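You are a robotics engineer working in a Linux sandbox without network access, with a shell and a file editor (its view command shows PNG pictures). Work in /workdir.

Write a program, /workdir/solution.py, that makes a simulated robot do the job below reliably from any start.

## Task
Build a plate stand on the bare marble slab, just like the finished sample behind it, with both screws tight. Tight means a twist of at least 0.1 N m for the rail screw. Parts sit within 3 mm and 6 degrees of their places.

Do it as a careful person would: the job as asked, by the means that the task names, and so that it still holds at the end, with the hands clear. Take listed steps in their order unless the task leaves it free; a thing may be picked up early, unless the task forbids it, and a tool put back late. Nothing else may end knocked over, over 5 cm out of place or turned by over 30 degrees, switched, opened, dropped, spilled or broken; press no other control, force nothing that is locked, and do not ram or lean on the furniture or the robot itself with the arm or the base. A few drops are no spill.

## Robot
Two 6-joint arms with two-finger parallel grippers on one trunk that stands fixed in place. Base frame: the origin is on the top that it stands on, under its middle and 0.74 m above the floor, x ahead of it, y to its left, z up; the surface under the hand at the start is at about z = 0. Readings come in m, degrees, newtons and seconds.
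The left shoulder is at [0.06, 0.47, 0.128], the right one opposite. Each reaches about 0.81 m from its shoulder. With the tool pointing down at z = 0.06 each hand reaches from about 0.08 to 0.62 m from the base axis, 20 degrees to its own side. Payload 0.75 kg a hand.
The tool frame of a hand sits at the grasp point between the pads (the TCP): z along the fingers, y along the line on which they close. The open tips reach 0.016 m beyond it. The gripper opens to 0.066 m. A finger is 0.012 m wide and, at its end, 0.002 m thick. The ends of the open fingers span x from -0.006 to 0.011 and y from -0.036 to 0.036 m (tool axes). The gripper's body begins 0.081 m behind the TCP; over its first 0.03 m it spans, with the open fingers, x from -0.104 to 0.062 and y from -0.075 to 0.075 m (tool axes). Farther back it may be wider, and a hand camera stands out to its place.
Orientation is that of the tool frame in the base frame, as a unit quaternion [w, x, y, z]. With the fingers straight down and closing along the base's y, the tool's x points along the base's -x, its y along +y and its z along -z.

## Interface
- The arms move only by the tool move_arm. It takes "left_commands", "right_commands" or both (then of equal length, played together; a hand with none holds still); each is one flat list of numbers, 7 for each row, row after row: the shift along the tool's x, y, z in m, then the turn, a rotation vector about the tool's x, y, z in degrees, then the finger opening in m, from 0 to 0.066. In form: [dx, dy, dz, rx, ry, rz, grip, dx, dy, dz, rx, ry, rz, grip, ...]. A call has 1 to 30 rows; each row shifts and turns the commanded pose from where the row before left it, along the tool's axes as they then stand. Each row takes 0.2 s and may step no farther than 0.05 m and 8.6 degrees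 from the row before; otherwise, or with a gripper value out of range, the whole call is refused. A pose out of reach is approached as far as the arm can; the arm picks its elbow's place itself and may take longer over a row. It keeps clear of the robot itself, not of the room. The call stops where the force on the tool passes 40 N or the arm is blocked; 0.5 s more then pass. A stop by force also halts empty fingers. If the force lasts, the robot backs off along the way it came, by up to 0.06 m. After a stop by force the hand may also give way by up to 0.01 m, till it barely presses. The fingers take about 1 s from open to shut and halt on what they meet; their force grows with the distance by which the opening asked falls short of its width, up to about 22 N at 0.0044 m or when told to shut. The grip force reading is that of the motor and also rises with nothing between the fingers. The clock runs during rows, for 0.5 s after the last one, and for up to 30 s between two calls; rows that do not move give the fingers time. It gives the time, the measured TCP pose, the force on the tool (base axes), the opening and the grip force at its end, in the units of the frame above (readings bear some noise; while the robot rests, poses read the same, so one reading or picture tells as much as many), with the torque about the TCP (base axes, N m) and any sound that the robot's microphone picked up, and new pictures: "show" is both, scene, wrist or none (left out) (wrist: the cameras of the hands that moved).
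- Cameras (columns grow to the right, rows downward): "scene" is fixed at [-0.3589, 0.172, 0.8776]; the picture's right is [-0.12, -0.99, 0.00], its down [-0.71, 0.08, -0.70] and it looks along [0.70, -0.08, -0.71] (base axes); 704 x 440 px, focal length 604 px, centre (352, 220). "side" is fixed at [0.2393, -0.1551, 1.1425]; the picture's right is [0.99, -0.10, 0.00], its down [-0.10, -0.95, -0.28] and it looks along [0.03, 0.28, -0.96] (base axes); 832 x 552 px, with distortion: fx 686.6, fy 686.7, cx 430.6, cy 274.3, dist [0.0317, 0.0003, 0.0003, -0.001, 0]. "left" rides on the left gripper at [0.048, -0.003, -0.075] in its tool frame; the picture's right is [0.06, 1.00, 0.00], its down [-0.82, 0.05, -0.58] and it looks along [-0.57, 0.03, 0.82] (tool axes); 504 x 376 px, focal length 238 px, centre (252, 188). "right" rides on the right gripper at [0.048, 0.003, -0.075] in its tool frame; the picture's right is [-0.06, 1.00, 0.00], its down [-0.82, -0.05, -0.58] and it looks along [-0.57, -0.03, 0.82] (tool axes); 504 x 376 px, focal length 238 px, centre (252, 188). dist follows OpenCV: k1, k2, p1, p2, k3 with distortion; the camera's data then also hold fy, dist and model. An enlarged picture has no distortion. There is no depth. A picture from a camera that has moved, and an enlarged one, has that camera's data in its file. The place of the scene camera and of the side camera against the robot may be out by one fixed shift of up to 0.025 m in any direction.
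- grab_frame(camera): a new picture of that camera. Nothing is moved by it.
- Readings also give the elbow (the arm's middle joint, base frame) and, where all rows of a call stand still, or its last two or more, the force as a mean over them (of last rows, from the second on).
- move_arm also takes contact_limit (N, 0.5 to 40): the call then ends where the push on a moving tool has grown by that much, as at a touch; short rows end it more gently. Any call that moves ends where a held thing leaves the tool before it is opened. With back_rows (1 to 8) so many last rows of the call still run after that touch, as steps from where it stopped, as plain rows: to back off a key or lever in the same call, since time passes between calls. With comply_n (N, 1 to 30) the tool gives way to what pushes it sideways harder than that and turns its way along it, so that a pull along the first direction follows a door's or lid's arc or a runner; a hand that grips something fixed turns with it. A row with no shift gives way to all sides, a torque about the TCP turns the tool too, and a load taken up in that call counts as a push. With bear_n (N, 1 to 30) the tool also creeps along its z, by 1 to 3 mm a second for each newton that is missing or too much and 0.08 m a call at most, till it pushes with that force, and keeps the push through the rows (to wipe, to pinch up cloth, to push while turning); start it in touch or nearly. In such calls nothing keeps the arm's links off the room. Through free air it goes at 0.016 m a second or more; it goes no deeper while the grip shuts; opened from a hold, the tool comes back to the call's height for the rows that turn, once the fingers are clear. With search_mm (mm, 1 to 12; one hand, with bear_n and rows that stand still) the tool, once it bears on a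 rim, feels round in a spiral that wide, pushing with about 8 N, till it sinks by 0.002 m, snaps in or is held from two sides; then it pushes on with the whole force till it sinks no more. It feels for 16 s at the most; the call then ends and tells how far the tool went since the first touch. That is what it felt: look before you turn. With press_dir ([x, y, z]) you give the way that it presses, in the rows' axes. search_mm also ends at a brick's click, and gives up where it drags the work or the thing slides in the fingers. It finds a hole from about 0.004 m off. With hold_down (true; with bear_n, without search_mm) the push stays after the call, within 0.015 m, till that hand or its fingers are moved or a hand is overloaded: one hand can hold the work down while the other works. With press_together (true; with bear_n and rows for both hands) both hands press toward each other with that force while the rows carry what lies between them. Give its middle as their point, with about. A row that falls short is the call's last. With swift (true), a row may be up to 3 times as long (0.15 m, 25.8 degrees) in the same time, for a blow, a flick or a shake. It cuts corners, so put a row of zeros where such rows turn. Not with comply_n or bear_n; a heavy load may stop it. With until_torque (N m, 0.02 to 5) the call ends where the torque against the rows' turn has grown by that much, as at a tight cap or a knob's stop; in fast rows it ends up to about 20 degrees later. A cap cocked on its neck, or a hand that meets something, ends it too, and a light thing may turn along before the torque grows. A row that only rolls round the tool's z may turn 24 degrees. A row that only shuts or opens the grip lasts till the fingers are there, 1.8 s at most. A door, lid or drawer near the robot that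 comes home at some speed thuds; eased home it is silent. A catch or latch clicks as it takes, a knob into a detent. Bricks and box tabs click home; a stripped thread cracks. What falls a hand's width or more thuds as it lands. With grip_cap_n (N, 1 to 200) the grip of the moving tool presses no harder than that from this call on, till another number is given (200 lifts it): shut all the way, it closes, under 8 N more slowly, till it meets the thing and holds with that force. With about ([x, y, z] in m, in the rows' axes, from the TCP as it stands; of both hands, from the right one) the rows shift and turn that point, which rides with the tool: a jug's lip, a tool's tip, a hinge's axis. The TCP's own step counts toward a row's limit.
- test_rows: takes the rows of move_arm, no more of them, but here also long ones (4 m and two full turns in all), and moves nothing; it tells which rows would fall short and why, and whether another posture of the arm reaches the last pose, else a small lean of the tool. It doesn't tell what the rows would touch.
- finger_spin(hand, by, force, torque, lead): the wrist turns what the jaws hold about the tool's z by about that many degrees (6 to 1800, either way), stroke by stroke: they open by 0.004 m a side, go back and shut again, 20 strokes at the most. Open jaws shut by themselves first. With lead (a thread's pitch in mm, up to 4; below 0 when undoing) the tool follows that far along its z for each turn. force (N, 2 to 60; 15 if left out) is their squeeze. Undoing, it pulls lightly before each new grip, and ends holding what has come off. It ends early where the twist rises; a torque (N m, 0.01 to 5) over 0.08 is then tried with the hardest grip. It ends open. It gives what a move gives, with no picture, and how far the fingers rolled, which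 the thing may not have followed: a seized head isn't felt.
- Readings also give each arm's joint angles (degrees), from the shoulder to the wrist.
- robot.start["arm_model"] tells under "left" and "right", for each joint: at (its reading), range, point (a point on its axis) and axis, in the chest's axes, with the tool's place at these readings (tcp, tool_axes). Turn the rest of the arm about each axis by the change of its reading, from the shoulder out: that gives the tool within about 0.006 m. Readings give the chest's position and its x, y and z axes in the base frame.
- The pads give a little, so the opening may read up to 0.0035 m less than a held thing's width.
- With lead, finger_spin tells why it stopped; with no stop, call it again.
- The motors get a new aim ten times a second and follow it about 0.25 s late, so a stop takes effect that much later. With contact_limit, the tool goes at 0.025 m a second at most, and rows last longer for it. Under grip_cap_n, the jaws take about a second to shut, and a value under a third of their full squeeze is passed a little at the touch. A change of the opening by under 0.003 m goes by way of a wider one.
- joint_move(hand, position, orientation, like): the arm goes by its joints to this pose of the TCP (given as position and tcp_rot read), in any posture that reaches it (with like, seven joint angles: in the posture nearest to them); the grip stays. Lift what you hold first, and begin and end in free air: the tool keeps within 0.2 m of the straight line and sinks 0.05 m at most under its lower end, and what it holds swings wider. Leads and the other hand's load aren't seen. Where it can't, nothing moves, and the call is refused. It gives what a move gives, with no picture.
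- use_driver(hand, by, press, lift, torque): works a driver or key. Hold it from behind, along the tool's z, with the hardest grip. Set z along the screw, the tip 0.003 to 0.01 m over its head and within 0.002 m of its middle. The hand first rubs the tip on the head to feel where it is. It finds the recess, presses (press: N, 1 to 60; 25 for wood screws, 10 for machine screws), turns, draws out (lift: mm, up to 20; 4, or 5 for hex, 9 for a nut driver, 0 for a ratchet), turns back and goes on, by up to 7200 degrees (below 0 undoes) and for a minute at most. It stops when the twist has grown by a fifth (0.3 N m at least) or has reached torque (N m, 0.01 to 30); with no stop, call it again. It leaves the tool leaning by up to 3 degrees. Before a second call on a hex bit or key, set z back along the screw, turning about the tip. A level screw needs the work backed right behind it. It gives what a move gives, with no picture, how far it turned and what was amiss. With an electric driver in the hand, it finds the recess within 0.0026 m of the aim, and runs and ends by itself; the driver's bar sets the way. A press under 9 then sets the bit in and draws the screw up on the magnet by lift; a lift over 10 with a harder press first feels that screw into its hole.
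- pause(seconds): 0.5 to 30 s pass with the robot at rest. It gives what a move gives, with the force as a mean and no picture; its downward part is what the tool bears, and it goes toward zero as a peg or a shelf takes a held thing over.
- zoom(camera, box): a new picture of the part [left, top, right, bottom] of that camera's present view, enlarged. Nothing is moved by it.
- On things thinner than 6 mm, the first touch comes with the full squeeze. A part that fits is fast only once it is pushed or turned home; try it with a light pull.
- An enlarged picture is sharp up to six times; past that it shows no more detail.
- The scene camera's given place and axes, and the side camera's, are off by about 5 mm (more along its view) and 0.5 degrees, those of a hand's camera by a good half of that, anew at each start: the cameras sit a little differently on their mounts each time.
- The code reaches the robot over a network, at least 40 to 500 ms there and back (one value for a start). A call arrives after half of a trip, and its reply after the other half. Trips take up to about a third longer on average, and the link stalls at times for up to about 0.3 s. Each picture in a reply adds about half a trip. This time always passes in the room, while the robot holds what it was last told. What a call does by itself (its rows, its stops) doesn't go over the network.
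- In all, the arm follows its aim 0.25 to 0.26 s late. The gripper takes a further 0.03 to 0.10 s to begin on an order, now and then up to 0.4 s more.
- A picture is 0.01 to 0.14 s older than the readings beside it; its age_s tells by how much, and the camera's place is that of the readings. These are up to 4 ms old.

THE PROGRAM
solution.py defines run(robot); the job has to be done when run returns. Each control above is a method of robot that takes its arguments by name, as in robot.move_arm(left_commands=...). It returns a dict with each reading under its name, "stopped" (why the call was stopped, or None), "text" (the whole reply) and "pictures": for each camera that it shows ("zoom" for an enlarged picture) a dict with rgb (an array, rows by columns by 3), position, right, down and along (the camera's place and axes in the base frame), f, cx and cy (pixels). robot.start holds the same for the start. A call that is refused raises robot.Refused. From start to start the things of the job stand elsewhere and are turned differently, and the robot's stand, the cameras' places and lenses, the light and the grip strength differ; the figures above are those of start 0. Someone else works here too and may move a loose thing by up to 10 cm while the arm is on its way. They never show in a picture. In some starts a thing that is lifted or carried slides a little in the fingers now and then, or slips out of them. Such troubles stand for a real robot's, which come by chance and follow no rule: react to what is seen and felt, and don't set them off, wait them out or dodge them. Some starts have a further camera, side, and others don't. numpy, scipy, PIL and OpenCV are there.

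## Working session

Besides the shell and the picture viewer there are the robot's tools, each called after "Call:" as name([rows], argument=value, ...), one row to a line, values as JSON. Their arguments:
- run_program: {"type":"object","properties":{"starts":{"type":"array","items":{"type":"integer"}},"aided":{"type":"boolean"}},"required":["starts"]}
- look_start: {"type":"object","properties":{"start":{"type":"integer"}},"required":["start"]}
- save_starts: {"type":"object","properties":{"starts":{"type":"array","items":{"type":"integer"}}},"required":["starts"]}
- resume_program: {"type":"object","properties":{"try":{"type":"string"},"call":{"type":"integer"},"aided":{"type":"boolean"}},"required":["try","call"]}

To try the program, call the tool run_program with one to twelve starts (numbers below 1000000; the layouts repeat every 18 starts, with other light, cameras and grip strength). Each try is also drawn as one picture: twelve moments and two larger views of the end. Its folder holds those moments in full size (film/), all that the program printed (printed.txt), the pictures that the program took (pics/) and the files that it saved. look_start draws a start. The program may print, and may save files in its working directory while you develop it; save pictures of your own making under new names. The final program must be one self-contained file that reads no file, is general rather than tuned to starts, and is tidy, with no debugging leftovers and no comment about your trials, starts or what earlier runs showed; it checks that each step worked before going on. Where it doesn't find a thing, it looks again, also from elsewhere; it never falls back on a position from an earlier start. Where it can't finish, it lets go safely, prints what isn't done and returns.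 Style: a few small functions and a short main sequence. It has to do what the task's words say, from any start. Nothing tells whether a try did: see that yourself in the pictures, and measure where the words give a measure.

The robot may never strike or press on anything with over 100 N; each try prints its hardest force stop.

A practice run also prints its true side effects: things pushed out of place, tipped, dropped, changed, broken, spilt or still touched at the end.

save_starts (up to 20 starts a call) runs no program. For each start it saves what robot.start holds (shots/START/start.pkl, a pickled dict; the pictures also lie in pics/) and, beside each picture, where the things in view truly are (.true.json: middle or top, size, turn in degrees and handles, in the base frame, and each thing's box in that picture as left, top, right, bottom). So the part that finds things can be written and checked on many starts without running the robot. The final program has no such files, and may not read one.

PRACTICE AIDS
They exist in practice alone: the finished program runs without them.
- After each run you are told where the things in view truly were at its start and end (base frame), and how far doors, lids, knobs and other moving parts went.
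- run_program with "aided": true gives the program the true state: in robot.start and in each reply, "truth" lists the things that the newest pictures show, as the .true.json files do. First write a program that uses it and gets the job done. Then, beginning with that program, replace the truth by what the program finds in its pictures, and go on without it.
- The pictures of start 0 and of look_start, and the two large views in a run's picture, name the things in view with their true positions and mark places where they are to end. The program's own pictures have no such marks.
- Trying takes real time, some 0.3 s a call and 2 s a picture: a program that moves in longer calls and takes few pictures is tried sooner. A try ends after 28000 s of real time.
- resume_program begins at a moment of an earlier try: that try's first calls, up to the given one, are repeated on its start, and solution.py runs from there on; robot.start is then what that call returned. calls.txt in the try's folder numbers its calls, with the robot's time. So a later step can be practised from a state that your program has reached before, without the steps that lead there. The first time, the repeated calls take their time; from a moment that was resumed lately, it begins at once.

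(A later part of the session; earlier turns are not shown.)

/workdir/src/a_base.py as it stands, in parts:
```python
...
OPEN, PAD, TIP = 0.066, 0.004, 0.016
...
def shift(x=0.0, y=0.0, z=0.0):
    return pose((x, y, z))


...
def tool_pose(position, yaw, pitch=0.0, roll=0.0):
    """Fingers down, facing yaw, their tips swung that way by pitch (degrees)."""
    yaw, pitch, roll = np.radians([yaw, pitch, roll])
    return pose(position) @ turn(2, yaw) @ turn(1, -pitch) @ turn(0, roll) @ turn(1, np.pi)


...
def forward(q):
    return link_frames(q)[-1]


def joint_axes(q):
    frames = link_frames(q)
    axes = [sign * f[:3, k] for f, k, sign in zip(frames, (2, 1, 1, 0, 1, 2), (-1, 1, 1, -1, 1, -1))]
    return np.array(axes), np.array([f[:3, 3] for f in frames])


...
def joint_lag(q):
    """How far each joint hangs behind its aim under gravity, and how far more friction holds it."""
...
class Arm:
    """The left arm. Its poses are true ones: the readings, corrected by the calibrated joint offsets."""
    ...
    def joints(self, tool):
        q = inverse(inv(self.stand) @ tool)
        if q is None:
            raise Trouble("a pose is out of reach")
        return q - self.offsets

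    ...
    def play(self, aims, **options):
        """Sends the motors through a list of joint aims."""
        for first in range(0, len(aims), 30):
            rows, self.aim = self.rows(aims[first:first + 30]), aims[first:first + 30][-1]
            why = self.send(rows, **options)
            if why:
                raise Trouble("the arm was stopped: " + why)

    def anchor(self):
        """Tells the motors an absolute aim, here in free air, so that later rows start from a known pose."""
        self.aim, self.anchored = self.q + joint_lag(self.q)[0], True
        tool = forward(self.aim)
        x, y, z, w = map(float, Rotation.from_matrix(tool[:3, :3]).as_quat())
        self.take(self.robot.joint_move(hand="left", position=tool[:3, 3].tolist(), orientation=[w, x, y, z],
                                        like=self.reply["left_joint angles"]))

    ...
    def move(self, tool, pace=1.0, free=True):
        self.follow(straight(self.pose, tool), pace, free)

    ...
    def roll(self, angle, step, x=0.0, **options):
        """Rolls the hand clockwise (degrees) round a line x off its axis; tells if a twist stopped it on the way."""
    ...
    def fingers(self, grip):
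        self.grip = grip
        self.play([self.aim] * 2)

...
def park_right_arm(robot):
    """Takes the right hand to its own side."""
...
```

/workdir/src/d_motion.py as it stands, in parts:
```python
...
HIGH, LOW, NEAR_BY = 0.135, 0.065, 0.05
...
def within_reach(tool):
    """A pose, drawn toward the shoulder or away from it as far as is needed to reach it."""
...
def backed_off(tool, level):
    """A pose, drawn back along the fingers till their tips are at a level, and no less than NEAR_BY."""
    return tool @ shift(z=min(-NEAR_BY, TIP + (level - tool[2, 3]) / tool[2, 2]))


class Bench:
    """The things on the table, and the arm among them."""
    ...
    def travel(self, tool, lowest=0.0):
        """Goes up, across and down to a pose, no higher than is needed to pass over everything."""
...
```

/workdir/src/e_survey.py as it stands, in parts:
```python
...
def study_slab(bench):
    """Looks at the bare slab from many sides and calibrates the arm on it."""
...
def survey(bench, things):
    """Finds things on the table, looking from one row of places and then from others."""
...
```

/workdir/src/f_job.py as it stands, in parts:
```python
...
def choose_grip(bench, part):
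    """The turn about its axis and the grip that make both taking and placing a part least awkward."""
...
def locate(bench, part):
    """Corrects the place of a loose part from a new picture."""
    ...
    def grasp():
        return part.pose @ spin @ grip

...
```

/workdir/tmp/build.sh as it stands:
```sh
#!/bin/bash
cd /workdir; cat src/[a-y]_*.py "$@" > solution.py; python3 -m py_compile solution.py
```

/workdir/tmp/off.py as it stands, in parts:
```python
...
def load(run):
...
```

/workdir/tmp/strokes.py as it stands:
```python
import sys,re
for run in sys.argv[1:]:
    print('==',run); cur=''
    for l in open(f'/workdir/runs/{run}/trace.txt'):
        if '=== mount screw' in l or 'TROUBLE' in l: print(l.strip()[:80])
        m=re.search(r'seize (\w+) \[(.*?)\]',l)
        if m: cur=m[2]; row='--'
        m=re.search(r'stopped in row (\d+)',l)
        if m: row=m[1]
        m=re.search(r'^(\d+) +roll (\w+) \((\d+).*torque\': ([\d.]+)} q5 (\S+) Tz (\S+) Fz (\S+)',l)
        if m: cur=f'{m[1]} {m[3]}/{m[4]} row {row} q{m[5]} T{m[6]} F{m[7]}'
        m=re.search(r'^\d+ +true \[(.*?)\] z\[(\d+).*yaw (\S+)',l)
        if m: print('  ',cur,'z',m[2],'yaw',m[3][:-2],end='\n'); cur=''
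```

```bash
cd /workdir; python3 tmp/strokes.py 023_start0 | sed -n '18,200p' | paste - -  | cut -c1-130; python3 tmp/strokes.py 023_start9 | sed -n '1,60p' | paste - - | cut -c1-130
```

```text
   273 300/0.06 row 6 q43 T-0.02 F-2.3 z 11 yaw 137	   283 48/0.16 row -- q-27 T0.1 F10.2 z 11 yaw 88
   291 48/0.16 row -- q-27 T0.09 F7.6 z 11 yaw 39	   299 48/0.1 row -- q-27 T0.14 F11.1 z 11 yaw -3
303 TROUBLE in tighten : a screw does not get tight	   311 300/0.06 row 3 q92 T-0.05 F2.2 z 11 yaw -55
   322 48/0.16 row -- q-27 T0.0 F3.2 z 11 yaw -103	   330 48/0.16 row -- q-27 T0.1 F7.6 z 11 yaw -146
   338 48/0.1 row -- q-27 T0.17 F10.2 z 10 yaw 166	   346 300/0.06 row 10 q-70 T-0.04 F0.7 z 10 yaw -32
   355 48/0.16 row -- q-26 T0.12 F7.2 z 10 yaw -39	   363 48/0.16 row -- q-26 T0.06 F5.5 z 10 yaw -45
   371 48/0.1 row -- q-26 T0.07 F6.7 z 10 yaw -52	   379 300/0.06 row 2 q141 T-0.02 F-0.4 z 10 yaw -52
   389 48/0.16 row -- q-26 T0.19 F9.9 z 10 yaw -57	   397 48/0.16 row -- q-27 T0.14 F11.2 z 10 yaw -61
   405 48/0.1 row -- q-27 T0.05 F7.7 z 10 yaw -64	   414 300/0.06 row 2 q140 T-0.04 F-0.3 z 10 yaw -65
   425 48/0.16 row -- q-26 T0.11 F9.0 z 10 yaw -68	   434 48/0.16 row -- q-26 T0.2 F9.9 z 10 yaw -74
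   442 48/0.1 row -- q-27 T0.06 F4.5 z 10 yaw -78	446 TROUBLE in tighten : a screw does not get tight
   454 300/0.06 row 2 q141 T-0.04 F-0.4 z 10 yaw -78	   464 48/0.16 row -- q-26 T0.17 F9.0 z 10 yaw -82
   472 48/0.16 row -- q-27 T0.06 F8.3 z 10 yaw -84	   480 48/0.1 row -- q-27 T0.09 F10.6 z 10 yaw -87
   489 300/0.06 row 11 q-68 T-0.04 F-1.5 z 10 yaw -89	   498 48/0.16 row -- q-26 T0.23 F11.5 z 10 yaw -93
   506 48/0.16 row -- q-27 T0.11 F10.7 z 10 yaw -96	   515 48/0.1 row 4 q9 T-0.1 F1.8 z 10 yaw -97
   525 48/0.1 row 4 q9 T-0.1 F3.0 z 10 yaw -97	    z 10 yaw -97
532 === mount screw 4	   561 300/0.06 row -- q-153 T0.05 F5.5 z 15 yaw 122
   569 300/0.06 row 6 q23 T-0.08 F-1.4 z 15 yaw -1	   579 48/0.16 row -- q-27 T0.06 F10.5 z 15 yaw -51
   587 48/0.16 row -- q-26 T0.14 F6.5 z 15 yaw -95	   595 48/0.1 row -- q-27 T0.14 F8.2 z 14 yaw -144
   604 300/0.06 row 2 q140 T0.01 F2.2 z 14 yaw -148	   614 48/0.16 row -- q-27 T-0.03 F5.0 z 14 yaw 165
   622 48/0.16 row -- q-27 T0.05 F7.6 z 14 yaw 117	   630 48/0.1 row -- q-27 T0.08 F10.0 z 14 yaw 72
   639 300/0.06 row 7 q20 T-0.1 F-0.8 z 14 yaw -49	   649 48/0.16 row -- q-26 T0.11 F4.6 z 14 yaw -94
   657 48/0.16 row -- q-27 T0.09 F11.7 z 13 yaw -143	   665 48/0.1 row -- q-27 T0.04 F8.3 z 13 yaw 170
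   673 300/0.06 row 4 q90 T-0.02 F3.0 z 13 yaw 114	   683 48/0.16 row -- q-27 T0.12 F9.3 z 13 yaw 68
   691 48/0.16 row -- q-27 T0.08 F7.3 z 13 yaw 26	   699 48/0.1 row -- q-27 T0.05 F3.9 z 13 yaw -20
703 TROUBLE in tighten : a screw does not get tight	   710 300/0.06 row 2 q143 T0.04 F3.2 z 13 yaw -20
   720 48/0.16 row -- q-27 T0.11 F6.9 z 13 yaw -65	   728 48/0.16 row -- q-26 T0.19 F11.1 z 12 yaw -110
   736 48/0.1 row -- q-26 T0.07 F3.7 z 12 yaw -154	   745 300/0.06 row -- q-153 T0.01 F6.3 z 12 yaw -94
   755 300/0.06 row 12 q-109 T0.03 F3.3 z 11 yaw 10	   766 300/0.06 row 3 q134 T0.02 F0.6 z 11 yaw -2
   776 48/0.16 row -- q-27 T0.09 F4.9 z 11 yaw -51	   784 48/0.16 row -- q-27 T0.04 F8.0 z 11 yaw -98
   792 48/0.1 row -- q-27 T0.14 F6.7 z 10 yaw -146	   801 300/0.06 row 6 q66 T0.05 F1.8 z 10 yaw 134
   811 48/0.16 row -- q-26 T0.02 F6.2 z 10 yaw 88	   819 48/0.16 row -- q-27 T0.09 F5.0 z 10 yaw 41
   827 48/0.1 row 8 q-0 T-0.09 F1.2 z 10 yaw 29	   836 48/0.1 row 8 q-3 T-0.09 F1.0 z 10 yaw 26
    z 10 yaw 26	924 TROUBLE in check : the peg is not seen in its place
931 TROUBLE in locate : the peg is not where it was	
== 023_start9	122 === mount screw 3
   151 300/0.06 row 7 q43 T0.0 F-1.2 z 16 yaw -172	   161 48/0.16 row -- q-20 T0.02 F9.3 z 16 yaw 138
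   170 48/0.16 row -- q-20 T0.07 F3.2 z 15 yaw 91	   178 48/0.1 row -- q-20 T0.07 F6.0 z 15 yaw 43
   187 300/0.06 row 5 q85 T0.08 F-2.9 z 15 yaw -27	   197 48/0.16 row -- q-20 T0.12 F9.9 z 15 yaw -74
   205 48/0.16 row -- q-20 T-0.06 F9.7 z 15 yaw -121	   213 48/0.1 row -- q-19 T0.13 F3.6 z 15 yaw -169
   222 300/0.06 row 3 q99 T-0.09 F-3.7 z 15 yaw 139	   232 48/0.16 row -- q-20 T0.11 F6.6 z 14 yaw 91
   240 48/0.16 row -- q-20 T0.06 F8.0 z 14 yaw 44	   248 48/0.1 row -- q-20 T0.04 F9.7 z 14 yaw -3
   256 300/0.06 row 4 q81 T-0.07 F0.6 z 14 yaw -76	   266 48/0.16 row -- q-19 T0.14 F7.5 z 14 yaw -120
   274 48/0.16 row -- q-20 T0.08 F3.9 z 14 yaw -171	   282 48/0.1 row -- q-19 T0.14 F9.4 z 14 yaw 143
286 TROUBLE in tighten : a screw does not get tight	   293 300/0.06 row 13 q-140 T-0.13 F0.0 z 13 yaw -150
   304 300/0.06 row 4 q91 T-0.11 F-0.1 z 13 yaw 147	   314 48/0.16 row -- q-20 T0.07 F5.4 z 12 yaw 97
   322 48/0.16 row -- q-19 T0.06 F4.4 z 12 yaw 49	   330 48/0.1 row -- q-20 T0.02 F9.4 z 12 yaw 2
   339 300/0.06 row 8 q5 T-0.02 F-1.7 z 12 yaw -149	   348 48/0.16 row -- q-20 T0.05 F9.4 z 12 yaw 164
   356 48/0.16 row -- q-19 T0.08 F6.2 z 11 yaw 117	   364 48/0.1 row -- q-19 T0.13 F6.9 z 11 yaw 70
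   373 300/0.06 row 6 q30 T-0.04 F1.4 z 11 yaw -46	   383 48/0.16 row -- q-20 T-0.01 F7.7 z 11 yaw -94
   391 48/0.16 row -- q-20 T0.09 F9.1 z 11 yaw -142	   399 48/0.1 row -- q-19 T0.07 F11.6 z 11 yaw 172
   407 300/0.06 row 3 q99 T-0.06 F2.8 z 10 yaw 121	   418 48/0.16 row -- q-20 T0.03 F3.0 z 10 yaw 75
   426 48/0.16 row -- q-20 T0.05 F5.8 z 10 yaw 28	   435 48/0.1 row -- q-19 T0.12 F8.3 z 10 yaw -20
439 TROUBLE in tighten : a screw does not get tight	   446 300/0.06 row 6 q30 T-0.11 F-0.9 z 10 yaw -95
   456 48/0.16 row -- q-19 T0.06 F2.8 z 10 yaw -121	   464 48/0.16 row -- q-20 T0.07 F9.2 z 10 yaw -130
   472 48/0.1 row -- q-19 T0.07 F4.6 z 10 yaw -140	   481 300/0.06 row 3 q139 T-0.05 F1.1 z 10 yaw -137
   491 48/0.16 row -- q-20 T0.06 F4.2 z 10 yaw -146	   499 48/0.16 row -- q-20 T0.09 F5.1 z 10 yaw -153
   507 48/0.1 row 9 q0 T-0.04 F-0.5 z 10 yaw -154	   516 48/0.1 row 10 q-4 T-0.06 F0.4 z 10 yaw -158
    z 10 yaw -158	523 === mount screw 4
   558 300/0.06 row 5 q82 T-0.03 F-0.1 z 16 yaw 21	   569 48/0.16 row -- q-20 T-0.01 F2.4 z 16 yaw -25
   577 48/0.16 row -- q-20 T0.06 F8.9 z 16 yaw -68	   585 48/0.1 row -- q-20 T0.05 F2.8 z 15 yaw -115
   594 300/0.06 row -- q-147 T-0.04 F3.8 z 15 yaw -50	   602 300/0.06 row 4 q86 T-0.07 F1.8 z 14 yaw -116
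   612 48/0.16 row -- q-20 T0.09 F6.6 z 14 yaw -161	   620 48/0.16 row -- q-20 T0.05 F1.3 z 14 yaw 154
   628 48/0.1 row -- q-20 T0.14 F10.3 z 14 yaw 110	   636 300/0.06 row 2 q147 T-0.03 F1.6 z 14 yaw 105
   647 48/0.16 row -- q-20 T0.0 F6.8 z 14 yaw 56	   655 48/0.16 row -- q-20 T0.1 F2.8 z 14 yaw 10
```

```bash
cd /workdir; sed -n '/mount peg 5/,$p' runs/023_start0/trace.txt | cut -c1-165 | head -90
```

```text
844 === mount peg 5
845    grip [0] q [ -6.9 -31.5 148.3  28.1  63.3 -96.6]
848    refit block True 347 0.65 [ 0.6  0.   0.2 -0.  -0.1 -0.2]
848    sight True 60 0.88 [24.1 72.   6.2 -0.1 -0.1 -0. ] true [245. 416.] z[  6. 111.] tilt 0 yaw 104.0
853    holding op 8.4 22.3
857    in hand True 53 0.82 [-0.2 -0.1 -2.8 -0.4  0.1  0. ] [44.6 -0.2 82.3] true [393. -47.] z[ 60. 165.] tilt 1 yaw 119.0
857    refit rail True 39 0.91 [-0.  -0.5  0.1 -0.   0.  -0.1]
858      to [-0.  0. 20.] at [-0.6 -2.5 21.4] F [-1.3, 0.2, 1.0] op 8.4
859      to [-0.  0. 10.] at [-0.4  0.1  8.5] F [8.3, -13.8, 1.3] op 8.4
860      to [-0.   0.   4.5] at [-0.4  0.1  4.6] F [7.1, -12.7, 0.8] op 8.4
861      to [-0.  0. -1.] at [ 0.1 -0.5 -2.5] F [-1.8, 2.2, 0.8] op 8.4
861    lower True -2.5
865    refit rail True 43 0.90 [ 0.  -0.2  0.   0.  -0.   0.1]
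865    sight True 59 0.87 [-0.3  0.5  0.5 -0.1 -0.3  0. ] true [393. -46.] z[ 23. 128.] tilt 0 yaw 119.0
865 === mount peg 6
866    grip [1] q [ 19.9 -28.7 143.7   9.6  56.2 -47. ]
869    refit block True 295 0.71 [-0.9  0.4  0.5  0.1 -0.1  0.4]
869    sight True 58 0.84 [24.1 35.8  5.3  0.2  0.   0. ] true [252. 381.] z[  6. 111.] tilt 0 yaw 104.0
874    holding op 8.8 21.7
878    in hand True 52 0.88 [-0.2  0.4  0.3 -0.   0.1  0. ] [23.6 -0.2 87.4] true [396.  -9.] z[ 58. 163.] tilt 0 yaw 90.0
878    refit rail True 35 0.85 [ 0.1  0.1  0.  -0.   0.   0. ]
879      to [-0. -0. 20.] at [-1.1 -1.5 19.2] F [10.7, -15.6, 2.1] op 8.8
880      to [-0. -0. 10.] at [-0.9 -2.7 14.9] F [9.2, -12.4, 3.0] op 8.8
880    lower False 14.9
882    in hand True 54 0.90 [-0.3  0.5  0.2  0.2  0.1  0. ] [24.1 -0.4 87.1] true [394. -12.] z[ 52. 157.] tilt 1 yaw 90.0
882    refit rail True 35 0.80 [ 0.   0.   0.1 -0.  -0.  -0.1]
883      to [-0.  0. 20.] at [ 2.9  0.7 19.9] F [10.0, -14.6, 2.7] op 8.8
884      to [-0.  0. 10.] at [ 1.9 -0.  14.9] F [6.1, -9.4, 2.7] op 8.8
884    lower False 14.9
886    in hand True 55 0.92 [ 0.   0.3  0.1  0.1 -0.   0. ] [24.3 -0.4 86.9] true [395. -10.] z[ 52. 157.] tilt 1 yaw 90.0
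886    refit rail True 35 0.88 [-0.1 -0.1  0.2 -0.  -0.   0. ]
887      to [ 0.  -0.4 20. ] at [-0.3 -1.8 17.5] F [-0.1, -0.5, 2.3] op 8.8
888      to [ 0.  -0.4 10. ] at [ 0.4 -2.2 15. ] F [8.2, -12.3, 4.7] op 8.8
888    lower False 15.0
890    in hand True 56 0.93 [-0.2  0.8  0.5  0.3  0.1 -0. ] [25.  -0.7 86.3] true [394. -11.] z[ 53. 158.] tilt 0 yaw 90.0
890    refit rail True 39 0.93 [ 0.1  0.3  0.1 -0.   0.   0. ]
891      to [ 0.3  0.4 20. ] at [ 0.1  0.3 18.6] F [10.0, -14.6, 3.1] op 8.8
892      to [ 0.3  0.4 10. ] at [ 1.4 -0.9 15. ] F [9.3, -12.8, 5.6] op 8.8
892    lower False 15.0
894    in hand True 53 0.88 [-0.1  0.5 -0.2  0.5  0.1 -0. ] [25.5 -0.8 86.4] true [397. -10.] z[ 53. 158.] tilt 0 yaw 90.0
894    refit rail True 37 0.88 [-0.2 -0.2  0.1 -0.  -0.   0.1]
895      to [-0.7 -0.1 20. ] at [-1.6 -1.1 18.9] F [10.7, -14.4, 2.7] op 8.8
896      to [-0.7 -0.1 10. ] at [-0.6 -0.5 14. ] F [8.6, -12.7, 4.4] op 8.8
896    lower False 14.0
898    in hand True 55 0.92 [ 0.1  0.4  0.4 -0.  -0.1  0. ] [25.8 -0.7 85.9] true [395.  -9.] z[ 53. 158.] tilt 0 yaw 90.0
898    refit rail True 32 0.80 [ 0.2  0.1  0.1 -0.   0.  -0.1]
899      to [ 0.7 -0.4 20. ] at [-0.1 -0.3 18.7] F [1.2, -1.2, 3.5] op 8.8
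900      to [ 0.7 -0.4 10. ] at [0.1 0.1 7.6] F [8.8, -12.4, -0.2] op 8.8
901      to [ 0.7 -0.4  4.5] at [ 0.2 -0.3  7.4] F [4.8, -7.6, 0.5] op 8.8
901    lower True 7.4
905    refit rail True 38 0.86 [-0.   0.2  0.2 -0.  -0.   0.1]
905    sight True 59 0.86 [-0.1 -0.  -0.1 -0.2 -0.2 -0. ] true [394.  -8.] z[ 23. 128.] tilt 0 yaw 91.0
905 === mount peg 7
906    grip [1] q [ 28.6 -24.  140.4   7.9  53.8 -37.1]
908    refit block True 222 0.72 [-0.8  0.3  0.5  0.1 -0.1  0.4]
908    sight True 58 0.84 [24.1 -0.2  5.5  0.1  0.   0. ] true [260. 346.] z[  6. 111.] tilt 0 yaw 104.0
913    holding op 8.8 22.3
917    in hand True 48 0.81 [ 0.3 -1.9 -5.3 -1.3 -0.2 -0. ] [21.   0.3 90.3] true [396.  31.] z[ 60. 165.] tilt 0 yaw 90.0
917    refit rail True 40 0.91 [ 0.1 -0.2  0.1  0.  -0.   0.1]
918      to [ 0.  0. 20.] at [ 2.3  1.2 21.6] F [-7.9, 9.6, -3.3] op 8.8
919      to [-0.  0. 10.] at [-0.3  0.7  9.2] F [4.6, -5.6, 6.4] op 8.8
920      to [-0.   0.   4.5] at [ 0.7 -1.6  9.1] F [-2.2, 1.1, 4.8] op 8.8
920    lower True 9.1
924    refit rail True 49 0.83 [-0.1  0.   0.3 -0.  -0.  -0. ]
924    sight False 21 0.31 [0. 0. 0. 0. 0. 0.] true [393.  13.] z[ 33. 135.] tilt 20 yaw 93.0
924 TROUBLE in check : the peg is not seen in its place
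928    grip [1] q [ 52.4  34.7  61.3   5.2  73.2 -25. ]
931    refit slab True 71 0.87 [-0.  -0.   0.2 -0.   0.   0. ]
931    sight False 18 0.26 [0. 0. 0. 0. 0. 0.] true [393.  13.] z[ 33. 135.] tilt 20 yaw 93.0
931 TROUBLE in locate : the peg is not where it was
943 Traceback (most recent call last):
  File "solution.py", line 1214, in run
    try: experiment(robot) if 'experiment' in globals() else real_run(robot)
                                                             ~~~~~~~~^^^^^^^
  File "solution.py", line 1115, in run
    mount(bench, part)
    ~~~~~^^^^^^^^^^^^^
  File "solution.py", line 1158, in g
    try: r = f(*a, **k)
             ~^^^^^^^^^
  File "solution.py", line 1094, in mount
    fetch(bench, part)
    ~~~~~^^^^^^^^^^^^^
  File "solution.py", line 1158, in g
    try: r = f(*a, **k)
             ~^^^^^^^^^
  File "solution.py", line 926, in fetch
    survey(bench, [part.root])
    ~~~~~~^^^^^^^^^^^^^^^^^^^^
  File "solution.py", line 1158, in g
```

```bash
cd /workdir; sed -n '/mount rail 1/,/mount screw/p' runs/023_start13/trace.txt | grep -v "refit\|  to " | cut -c1-175 | head -50; grep -A8 "mount peg 10" runs/023_start9/trace.txt | cut -c1-330;  python3 - <<'E'
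import pickle
d=pickle.load(open('/workdir/runs/023_start7/log.pkl','rb'))
for n,k,r in d['log'][:2]: print({a:r[a] for a in r if a.startswith('right')})
d=pickle.load(open('/workdir/runs/023_start9/log.pkl','rb'))
print([t for l in d['log'][500:520] for t in l[2].get('truth',[]) if 'screw' in t['name']][:3])
E
python3 - <<'E'
import pickle,glob
for s in range(18):
    r=pickle.load(open(f'/workdir/shots/{s}/start.pkl','rb')); print(s,r['right_position'],r['right_joint angles'],r['left_position'])
E
```

```text
55 === mount rail 1
56    grip [0] q [ 38.7 -10.  146.   12.6  35.1 -47. ]
67    holding op 0.0 17.3
68    ! move_arm stopped in row 1 (left hand): the held thing left the tool; the commanded pose is now the measured one F [-1.0, -0.4, 3.2]
68 TROUBLE in insert : the arm was stopped: stopped in row 1 (left hand): the held thing left the tool; the commanded pose is now the measured one
81 survey rail [236.1 298.6  13.1]
82    grip [0] q [ 38.8 -10.  146.   12.9  35.2 -48.1]
92    holding op 21.6 21.7
98    in hand True 117 0.78 [ 0.1 -0.   0.1 -0.  -0.   0.2] [ 8.6  0.1 21. ] true [291.  30.] z[51. 72.] tilt 0 yaw 90.0
101    in hand True 131 0.87 [-0. -0. -0. -0. -0. -0.] [ 8.5  0.1 21.1] true [292.  30.] z[24. 45.] tilt 0 yaw 90.0
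103    lower True 0.5
109    sight True 205 0.87 [-0.3  0.3  0.2  0.  -0.6  0.2] true [292.  30.] z[18. 38.] tilt 0 yaw 90.0
109 === mount rail 2
110    grip [0] q [ 23.8   6.2 126.  -16.2  48.1  97.2]
120    holding op 21.6 21.8
126    in hand True 129 0.87 [ 0.2  0.   0.3  0.1 -0.  -0. ] [10.   0.2 18.7] true [207.  32.] z[52. 73.] tilt 0 yaw -90.0
129    in hand True 132 0.89 [ 0.  -0.3 -0.2 -2.1 -0.  -0.1] [ 9.7  0.2 19. ] true [208.  30.] z[22. 52.] tilt 2 yaw -90.0
129    lower False 13.5
131    in hand True 130 0.88 [ 0.  -0.  -0.  -0.3 -0.  -0. ] [ 9.7  0.2 19. ] true [208.  29.] z[37. 68.] tilt 3 yaw -90.0
134    in hand True 132 0.89 [-0.  -0.3 -0.2 -2.2 -0.  -0.1] [ 9.4  0.2 19.3] true [209.  29.] z[22. 53.] tilt 3 yaw -90.0
134    lower False 14.4
136    in hand True 132 0.89 [-0.  -0.   0.  -0.2  0.   0. ] [ 9.4  0.2 19.3] true [210.  27.] z[39. 71.] tilt 3 yaw -90.0
139    in hand True 133 0.90 [-0.  -0.4 -0.2 -2.6 -0.   0.1] [ 9.   0.2 19.5] true [208.  28.] z[21. 53.] tilt 3 yaw -90.0
139    lower False 14.4
141    in hand True 125 0.84 [-0.  -0.   0.  -0.3 -0.   0. ] [ 9.   0.1 19.5] true [208.  28.] z[35. 69.] tilt 3 yaw -90.0
144    in hand True 133 0.90 [ 0.  -0.2 -0.1 -1.5 -0.  -0. ] [ 8.8  0.1 19.7] true [208.  29.] z[24. 52.] tilt 2 yaw -90.0
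144    lower False 14.2
146    in hand True 131 0.89 [ 0.   0.   0.  -0.1 -0.   0. ] [ 8.8  0.2 19.6] true [208.  30.] z[41. 71.] tilt 2 yaw -90.0
149    in hand True 131 0.89 [-0.  -0.3 -0.2 -2.1 -0.   0.1] [ 8.6  0.2 19.8] true [207.  30.] z[22. 52.] tilt 2 yaw -90.0
149    lower False 13.5
151    in hand True 125 0.84 [ 0.  -0.  -0.  -0.2 -0.   0. ] [ 8.5  0.2 19.9] true [207.  30.] z[36. 66.] tilt 2 yaw -90.0
154    in hand True 127 0.86 [ 0.  -0.2 -0.1 -1.9 -0.  -0. ] [ 8.3  0.2 20. ] true [209.  29.] z[23. 53.] tilt 2 yaw -90.0
154    lower False 14.4
156    in hand True 127 0.86 [ 0.  -0.   0.  -0.2 -0.  -0. ] [ 8.3  0.2 20. ] true [209.  30.] z[38. 68.] tilt 2 yaw -90.0
159    in hand True 133 0.90 [-0.  -0.3 -0.2 -2.5 -0.  -0.1] [ 7.9  0.2 20.2] true [207.  29.] z[21. 53.] tilt 3 yaw -90.0
159    lower False 14.2
161    in hand True 124 0.84 [ 0.  -0.  -0.1 -0.4 -0.   0. ] [ 7.9  0.2 20.3] true [207.  29.] z[36. 70.] tilt 4 yaw -90.0
164    in hand True 131 0.90 [-0.  -0.3 -0.2 -2.4 -0.  -0.1] [ 7.6  0.2 20.5] true [206.  29.] z[22. 53.] tilt 3 yaw -90.0
164    lower False 14.3
166    in hand True 124 0.86 [-0.  -0.   0.  -0.3 -0.   0. ] [ 7.5  0.2 20.4] true [207.  28.] z[38. 70.] tilt 3 yaw -90.0
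169    in hand True 129 0.88 [-0.  -0.2 -0.1 -1.1 -0.   0.1] [ 7.4  0.2 20.5] true [208.  31.] z[21. 47.] tilt 1 yaw -90.0
171    lower True 0.6
177    sight True 204 0.86 [ 0.5 -0.1  0.3 -0.   0.2 -0.2] true [209.  30.] z[18. 38.] tilt 0 yaw -90.0
177 === mount screw 3
967 === mount peg 10
968    ! test_rows left hand would fall short: row 11, 12 (row 11: the arm would meet the robot's body; short by 0.051 m and 0.0 degrees; another posture of the arm reaches the last pose) F None
969    ! test_rows left hand would fall short: row 11, 12 (row 11: the arm would meet the robot's body; short by 0.05 m and 0.0 degrees; another posture of the arm reaches the last pose) F None
970    ! test_rows left hand would fall short: row 11, 12 (row 11: the arm would meet the robot's body; short by 0.048 m and 0.0 degrees; another posture of the arm reaches the last pose) F None
971    ! test_rows left hand would fall short: row 11, 12 (row 11: the arm would meet the robot's body; short by 0.051 m and 0.0 degrees; another posture of the arm reaches the last pose) F None
972    ! test_rows left hand would fall short: row 9, 10, 11 (row 9: the arm would meet the robot's body; short by 0.006 m and 0.0 degrees; no clear posture reaches the last pose from here; it does with the tool turned by [28.0, 11.0, -2.0] degrees about the base axes) F None
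973    ! test_rows left hand would fall short: row 9, 10, 11 (row 9: the arm would meet the robot's body; short by 0.005 m and 0.0 degrees; another posture of the arm reaches the last pose) F None
974    ! test_rows left hand would fall short: row 10, 11 (row 10: the arm would meet the robot's body; short by 0.048 m and 0.0 degrees; another posture of the arm reaches the last pose) F None
975    ! test_rows left hand would fall short: row 10, 11 (row 10: the arm would meet the robot's body; short by 0.044 m and 0.0 degrees; another posture of the arm reaches the last pose) F None
{'right_position': [0.4291, -0.1146, 0.2469], 'right_tcp_rot': [0.001, 0.0, 1.0, -0.002], 'right_ft_force': [-4.2, -3.5, -4.4], 'right_wrist_torque': [0.06, 0.02, 0.04], 'right_opening': 0.066, 'right_gripper_force': 0.2, 'right_joint angles': [44.0, 51.7, 0.0, 1.6, -0.2, 126.8, 43.9], 'right_elbow': [0.256, -0.2809, 0.267], "right joints allow a turn about the tool's z of": [0.0, 0.0]}
{'right_position': [0.4291, -0.1147, 0.2468], 'right_tcp_rot': [0.0, 0.0, 1.0, -0.002], 'right_ft_force': [-3.2, -3.6, -5.0], 'right_wrist_torque': [0.03, 0.02, 0.01], 'right_opening': 0.066, 'right_gripper_force': 0.1, 'right_joint angles': [44.0, 51.7, 0.0, 1.7, -0.2, 126.8, 43.9], 'right_elbow': [0.256, -0.2809, 0.267], 'right hand out of reach, approached as far as the arm can': 'row 1 (row 1: joint 3, 5 at its end (1 is at the shoulder); short by 0.02 m and 0.0 degrees)', "right joints allow a turn about the tool's z of": [0.0, 0.0]}
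[{'name': 'rail screw', 'centre': [0.077, 0.178, 0.022], 'size': [0.011, 0.011, 0.032], 'yaw': 91.0, 'tilt': 0, 'foot_top_z': [0.006, 0.038]}, {'name': 'rail screw', 'centre': [0.29, 0.185, 0.026], 'size': [0.011, 0.011, 0.032], 'yaw': -153.0, 'tilt': 0, 'foot_top_z': [0.01, 0.042]}, {'name': 'rail screw', 'centre': [0.077, 0.178, 0.022], 'size': [0.011, 0.011, 0.032], 'yaw': 91.0, 'tilt': 0, 'foot_top_z': [0.006, 0.038]}]
0 [0.3953, -0.4703, 0.2031] [0.0, -3.8, 0.0, 99.2, -0.1, 85.5, 0.1] [0.3251, 0.3895, 0.2468]
1 [0.2887, 0.0099, 0.2114] [64.5, 48.2, 0.0, 16.7, 0.1, 116.1, 64.2] [0.3234, 0.4783, 0.2346]
2 [0.3955, -0.4695, 0.2036] [0.0, -3.8, 0.0, 99.2, 0.1, 85.5, 0.1] [0.3307, 0.4167, 0.3055]
3 [0.2887, 0.0102, 0.2119] [64.5, 49.1, 0.0, 14.7, 0.1, 117.1, 64.3] [0.2896, 0.4293, 0.3083]
4 [0.289, 0.0093, 0.2118] [64.5, 47.9, 0.0, 17.1, 0.0, 115.9, 64.2] [0.3645, 0.443, 0.2961]
5 [0.3954, -0.4701, 0.2033] [0.0, -3.8, 0.0, 99.2, -0.1, 85.4, 0.1] [0.3602, 0.4806, 0.3016]
6 [0.3956, -0.4698, 0.2036] [0.0, -3.8, 0.0, 99.2, 0.0, 85.4, -0.1] [0.3445, 0.4114, 0.2824]
7 [0.2895, 0.0123, 0.1989] [64.5, 53.7, 0.0, 8.3, 0.1, 120.2, 64.4] [0.2943, 0.43, 0.3322]
8 [0.3956, -0.4703, 0.204] [0.0, -3.8, 0.0, 99.1, 0.0, 85.4, -0.3] [0.3355, 0.4711, 0.2615]
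9 [0.3956, -0.4699, 0.2031] [0.1, -3.8, 0.0, 99.2, -0.1, 85.4, 0.1] [0.2841, 0.3075, 0.3041]
10 [0.3953, -0.4702, 0.2037] [-0.1, -3.8, 0.0, 99.1, 0.0, 85.5, -0.1] [0.2828, 0.3079, 0.3397]
11 [0.2886, 0.0017, 0.2115] [64.1, 41.8, 0.0, 28.8, 0.1, 110.3, 63.8] [0.3472, 0.4149, 0.308]
12 [0.3958, -0.4692, 0.2035] [0.0, -3.8, 0.0, 99.2, 0.2, 85.4, -0.4] [0.2733, 0.3164, 0.3415]
13 [0.3943, -0.4698, 0.2033] [0.1, -3.8, 0.0, 99.2, -0.1, 85.8, -0.2] [0.2901, 0.3021, 0.3294]
14 [0.2891, 0.005, 0.2126] [64.2, 43.8, 0.0, 25.0, 0.1, 112.1, 64.1] [0.3643, 0.412, 0.2379]
15 [0.3956, -0.4704, 0.2037] [0.0, -3.8, 0.0, 99.2, -0.1, 85.5, 0.1] [0.2618, 0.4057, 0.3094]
16 [0.2892, 0.0061, 0.2115] [64.3, 44.5, 0.0, 23.8, 0.1, 112.6, 64.1] [0.3851, 0.4136, 0.2741]
17 [0.2888, 0.0056, 0.211] [64.3, 44.4, 0.0, 24.0, 0.2, 112.7, 64.1] [0.3187, 0.4813, 0.2379]
```

```bash
cd /workdir; python3 tmp/show.py 023_start0 4 0.95 857:inspect@255,170,200 878:inspect@255,170,200 894:inspect@255,170,200 917:inspect@255,170,200 857:none@255,150,70 878:none@255,130,70 894:none@255,130,70 917:none@255,130,70;  sed -n '/mount peg 5/,/mount peg 10/p' runs/023_start9/trace.txt | grep -v "refit" | cut -c1-150 | head -60
```

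```text
857 === mount peg 5
858    grip [1] q [ 50.4 -53.  155.1   5.1  66.9 -24.1]
861    sight True 40 0.58 [23.7 71.9  6.8 -0.2  0.1  0. ] true [122. 363.] z[  6. 111.] tilt 0 yaw 91.0
866    holding op 8.7 33.4
870    in hand True 48 0.84 [ 0.1 -0.6  0.1 -0.8 -0.  -0. ] [20.7  0.1 87.6] true [293.   5.] z[ 55. 160.] tilt 0 yaw 105.0
871      to [ 0. -0. 20.] at [-3.1 -0.  17.8] F [-0.1, -2.1, 3.4] op 8.7
872      to [-0. -0. 10.] at [ 0.9 -4.8 15.5] F [3.9, -7.2, 13.7] op 8.7
872    lower False 15.5
874    in hand True 46 0.81 [-0.6  3.2  1.1  1.8  0.3  0. ] [23.7 -0.5 85.9] true [292.   1.] z[ 53. 159.] tilt 2 yaw 106.0
875      to [ 0.  0. 20.] at [ 0.6 -1.2 20.2] F [6.4, -11.3, 1.4] op 8.7
876      to [-0.  0. 10.] at [ 1.8 -2.9 15.9] F [-3.7, 5.1, 7.0] op 8.7
876    lower False 15.9
878    in hand True 48 0.83 [ 0.3  1.   0.2  0.7 -0.1 -0. ] [24.6 -0.2 85.5] true [292.   3.] z[ 55. 160.] tilt 1 yaw 107.0
879      to [ 0.  -0.4 20. ] at [-0.4 -0.8 17.6] F [0.1, -0.2, 1.6] op 8.7
880      to [ 0.  -0.4 10. ] at [ 0.3 -1.3 10. ] F [1.1, -2.2, 4.0] op 8.7
881      to [ 0.  -0.4  4.5] at [ 0.  -0.1  3.8] F [5.8, -10.7, -0.1] op 8.7
882      to [ 0.  -0.4 -1. ] at [ 0.9 -2.5  1.8] F [-1.4, 1.0, 7.8] op 8.7
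882    lower True 1.8
886    sight True 47 0.68 [-0.2  0.6  1.3 -0.1 -0.5 -0. ] true [291.   5.] z[ 23. 128.] tilt 0 yaw 108.0
886 === mount peg 6
887    grip [1] q [ 55.8 -43.2 151.5   7.2  61.9 -35.4]
889    sight True 55 0.80 [24.  36.2  6.7 -0.2 -0.   0. ] true [123. 328.] z[  6. 111.] tilt 0 yaw 91.0
894    holding op 8.4 32.9
898    in hand True 45 0.78 [-0.   0.6 -0.3  0.2 -0.1  0. ] [24.  -0.  87.5] true [290.  42.] z[ 57. 163.] tilt 1 yaw 91.0
899      to [ 0. -0. 20.] at [ 2.   1.  19.6] F [-0.1, -1.7, 3.3] op 8.4
900      to [ 0.  0. 10.] at [-0.2 -1.7 12. ] F [1.9, -2.5, 3.8] op 8.4
901      to [0.  0.  4.5] at [ 0.3 -1.8  5.5] F [0.1, -2.0, 3.4] op 8.4
902      to [-0.  0. -1.] at [ 0.2 -1.5  0.8] F [-0.3, 0.1, 4.1] op 8.4
902    lower True 0.8
906    sight True 52 0.75 [ 0.1 -0.2  0.3 -0.1 -0.2 -0. ] true [291.  43.] z[ 23. 128.] tilt 0 yaw 91.0
906 === mount peg 7
907    grip [1] q [ 63.  -35.  147.5   6.   56.8 -28.1]
909    sight True 52 0.75 [24.   0.2  7.1 -0.3 -0.  -0. ] true [123. 292.] z[  6. 111.] tilt 0 yaw 91.0
914    holding op 8.4 32.7
918    in hand True 46 0.73 [ 0.1 -1.8 -6.  -1.8 -0.1  0. ] [22.7  0.1 94.7] true [292.  80.] z[ 61. 166.] tilt 1 yaw 105.0
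919      to [ 0. -0. 20.] at [ 0.8  0.4 21.5] F [-3.8, 6.1, -0.6] op 8.4
920      to [ 0.  0. 10.] at [ 1.  0. 10.] F [1.3, -1.1, 2.9] op 8.4
921      to [0.  0.  4.5] at [ 0.4 -0.   3.1] F [1.6, -2.3, 2.7] op 8.4
922      to [ 0.  0. -1.] at [ 0.2  0.  -0.6] F [1.2, -2.1, 3.6] op 8.4
922    lower True -0.6
926    sight True 47 0.68 [-0.6  0.5  1.5 -0.   0.  -0. ] true [291.  81.] z[ 23. 128.] tilt 0 yaw 103.0
926 === mount peg 8
927    grip [1] q [ 67.8 -27.2 142.6   5.   53.5 -22.9]
929    sight True 57 0.83 [ 24.  -35.8   6.9  -0.2   0.    0. ] true [123. 257.] z[  6. 111.] tilt 0 yaw 91.0
934    holding op 8.4 33.3
938    in hand True 47 0.78 [ 0.2 -2.5 -4.9 -2.6 -0.1  0. ] [19.8  0.2 91.7] true [291. 119.] z[ 57. 162.] tilt 0 yaw 105.0
939      to [ 0.  0. 20.] at [ 0.6  0.5 20.1] F [-4.2, 6.1, -1.9] op 8.4
940      to [ 0.  0. 10.] at [ 0.2 -0.9 11. ] F [0.7, -0.5, 3.2] op 8.4
941      to [-0.   0.   4.5] at [ 0.  -0.3  5.6] F [0.6, -1.6, 3.9] op 8.4
942      to [ 0.  0. -1.] at [ 0.1 -0.5 -0.2] F [1.8, -2.3, 4.1] op 8.4
942    lower True -0.2
946    sight True 42 0.61 [-0.3  0.3  0.8 -0.  -0.2 -0. ] true [290. 119.] z[ 23. 128.] tilt 0 yaw 104.0
946 === mount peg 9
947    grip [1] q [ 73.3 -20.2 137.4   0.   50.9   0.2]
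950    sight True 62 0.90 [ 24.2 -71.9   6.4  -0.1  -0.2   0. ] true [124. 221.] z[  6. 111.] tilt 0 yaw 91.0
955    holding op 8.7 33.4
959    in hand True 50 0.86 [-0.   0.7  0.6 -0.4 -0.   0. ] [23.3 -0.  85.5] true [292. 157.] z[ 60. 165.] tilt 1 yaw 91.0
960      to [ 0. -0. 20.] at [ 0.7  1.4 20.1] F [0.7, -1.0, 3.4] op 8.7
961      to [ 0. -0. 10.] at [-0.1 -0.4  9.8] F [1.9, -2.5, 4.2] op 8.7
962      to [ 0.  -0.   4.5] at [-0.1 -0.1  3.6] F [0.2, -2.0, 2.3] op 8.7
```

View /workdir/tmp/a.png

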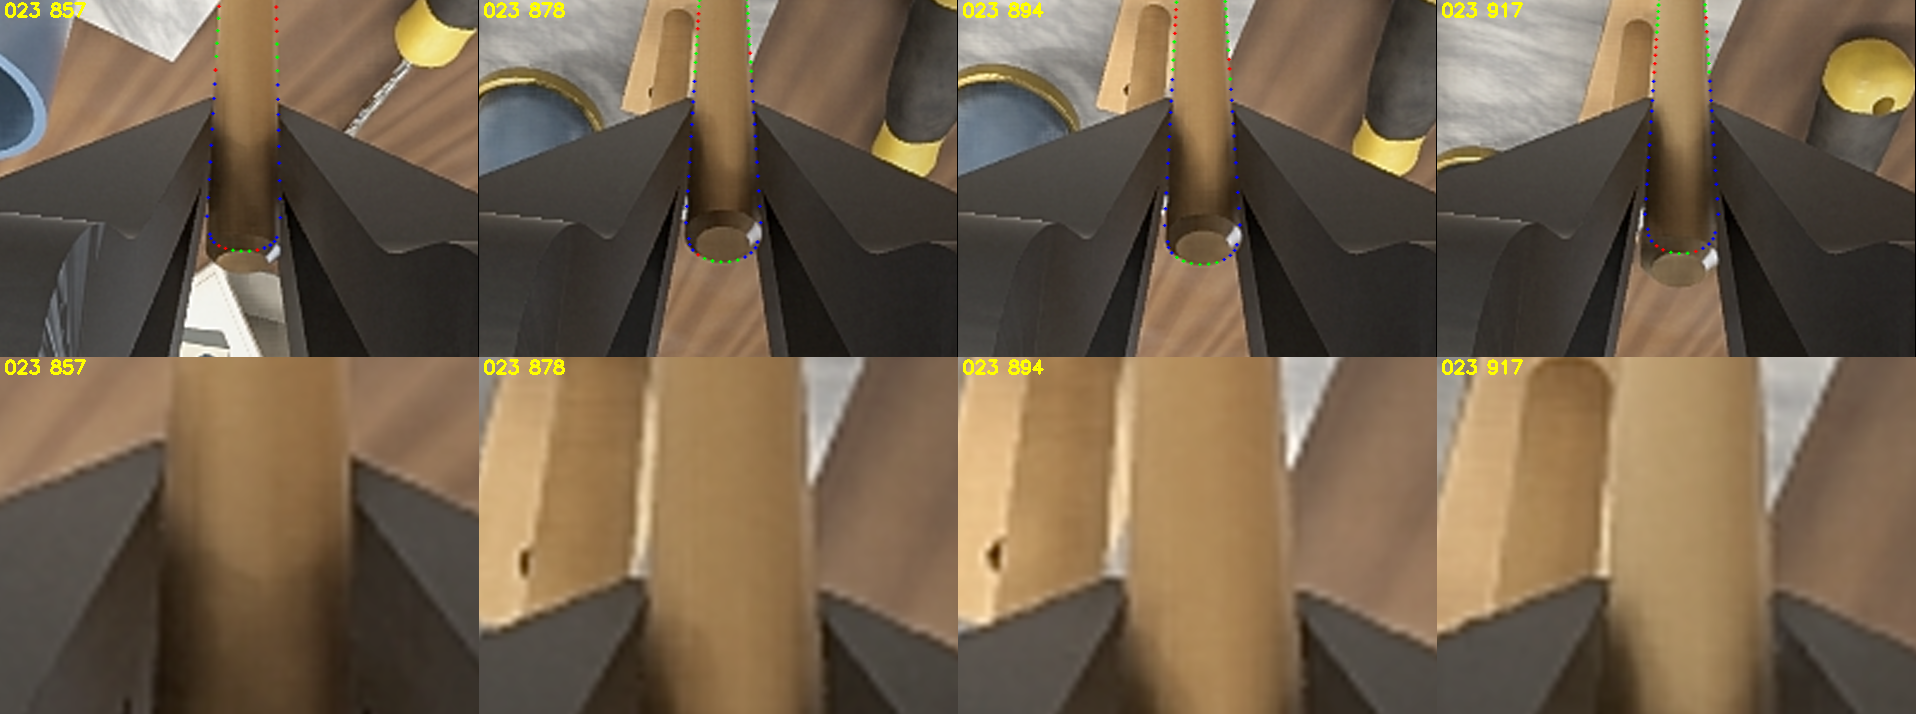

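```bash
cd /workdir; python3 tmp/show.py 023_start0 4 0.95 857:insert@255,95,80 878:insert@255,65,80 890:insert@255,65,80 917:insert@255,65,80 023_start9/870:insert@255,65,80 874:insert@255,65,80 898:insert@255,65,80 938:insert@255,65,80
```

```text
(no output)
```

View /workdir/tmp/a.png

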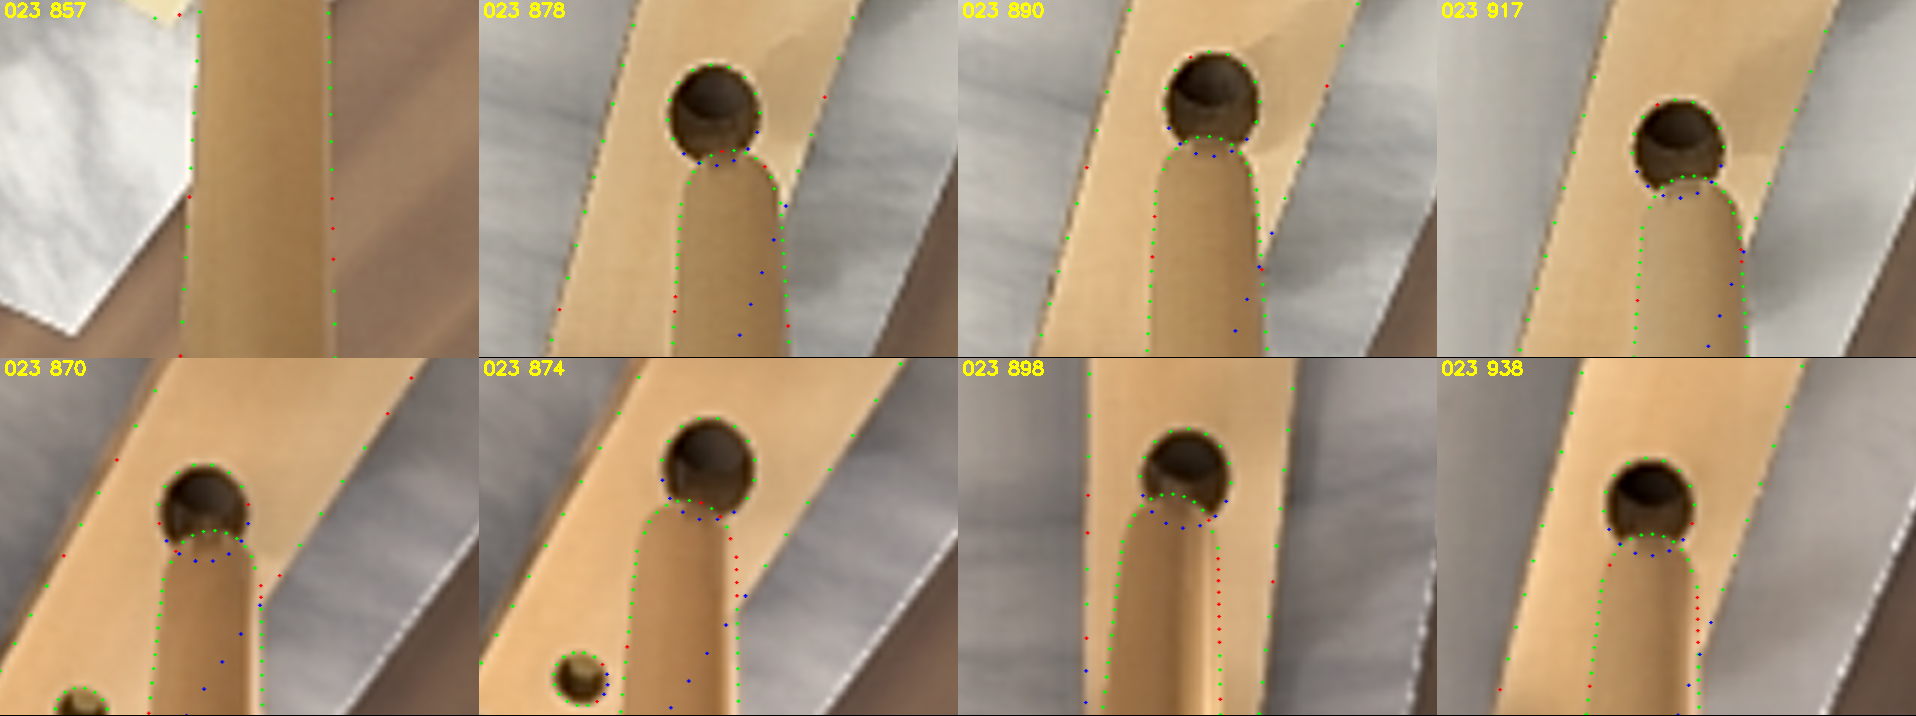

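```bash
cd /workdir; cat > tmp/e6.py <<'E'
def pressed(arm, tool, f):
    q = arm.joints(tool); axes, points = joint_axes(q); p = forward(q)[:3, 3]
    tau = (np.cross(p - points, [0, 0, -f]) * axes).sum(1)
    sag, fr = joint_lag(q)
    return q + sag + np.radians([0.2, 0.145, 0.14, 0.5, 0.5, 0.5]) * tau + fr * np.clip(tau / 0.3, -1, 1)
def experiment(robot):
    park_right_arm(robot); bench = Bench(Arm(robot)); arm = bench.arm
    study_slab(bench); survey(bench, [bench.beaker, *bench.rails, bench.block])
    out = []
    for step, angle in ((24, 200), (4, 48)):
        for lim in (0.02, 0.04, 0.06, 0.02, 0.04, 0.06):
            arm.move(tool_pose((0.36, 0.2, 0.22), -42 + angle / 2)); q0 = arm.q[5]
            arm.roll(angle, step, until_torque=lim); out.append('%d/%.2f:%.0f' % (angle, lim, np.degrees(q0 - arm.q[5])))
            if not arm.anchored: arm.anchor()
    print('air', *out)
    for screw in bench.screws:
        spin, grip = choose_grip(bench, screw); grasp = lambda: screw.pose @ spin @ grip
        arm.grip = OPEN; bench.travel(within_reach(backed_off(grasp(), HIGH)), HIGH - 0.02); locate(bench, screw)
        arm.fingers(screw.gap); arm.move(grasp() @ shift(z=-0.02), 0.6); arm.move(grasp() @ shift(z=-0.001), 0.3); F0 = arm.reply['left_ft_force'][2]
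        arm.fingers(0); start = arm.pose; out = ['F0 %.1f grip %.1f op %.1f |' % (F0, arm.reply['left_gripper_force'], arm.opening * 1000)]
        for f in range(4, 46, 3):
            aim = pressed(arm, start, f)
            try: arm.play([(arm.aim + aim) / 2, aim, aim, aim, aim])
            except Trouble as e: out.append('stop'); break
            dz = (arm.pose - start)[2, 3] * 1000
            out.append('%d:%.1fN/%.1f' % (f, arm.reply['left_ft_force'][2], dz))
            if dz < -7: break
        print(*out, 'op %.1f' % (arm.opening * 1000))
        arm.move(arm.pose, free=False); arm.fingers(screw.gap); arm.move(shift(z=0.05) @ arm.pose); arm.anchor()
E
tmp/build.sh tmp/dev.py tmp/e6.py
```

```text
(no output)
```

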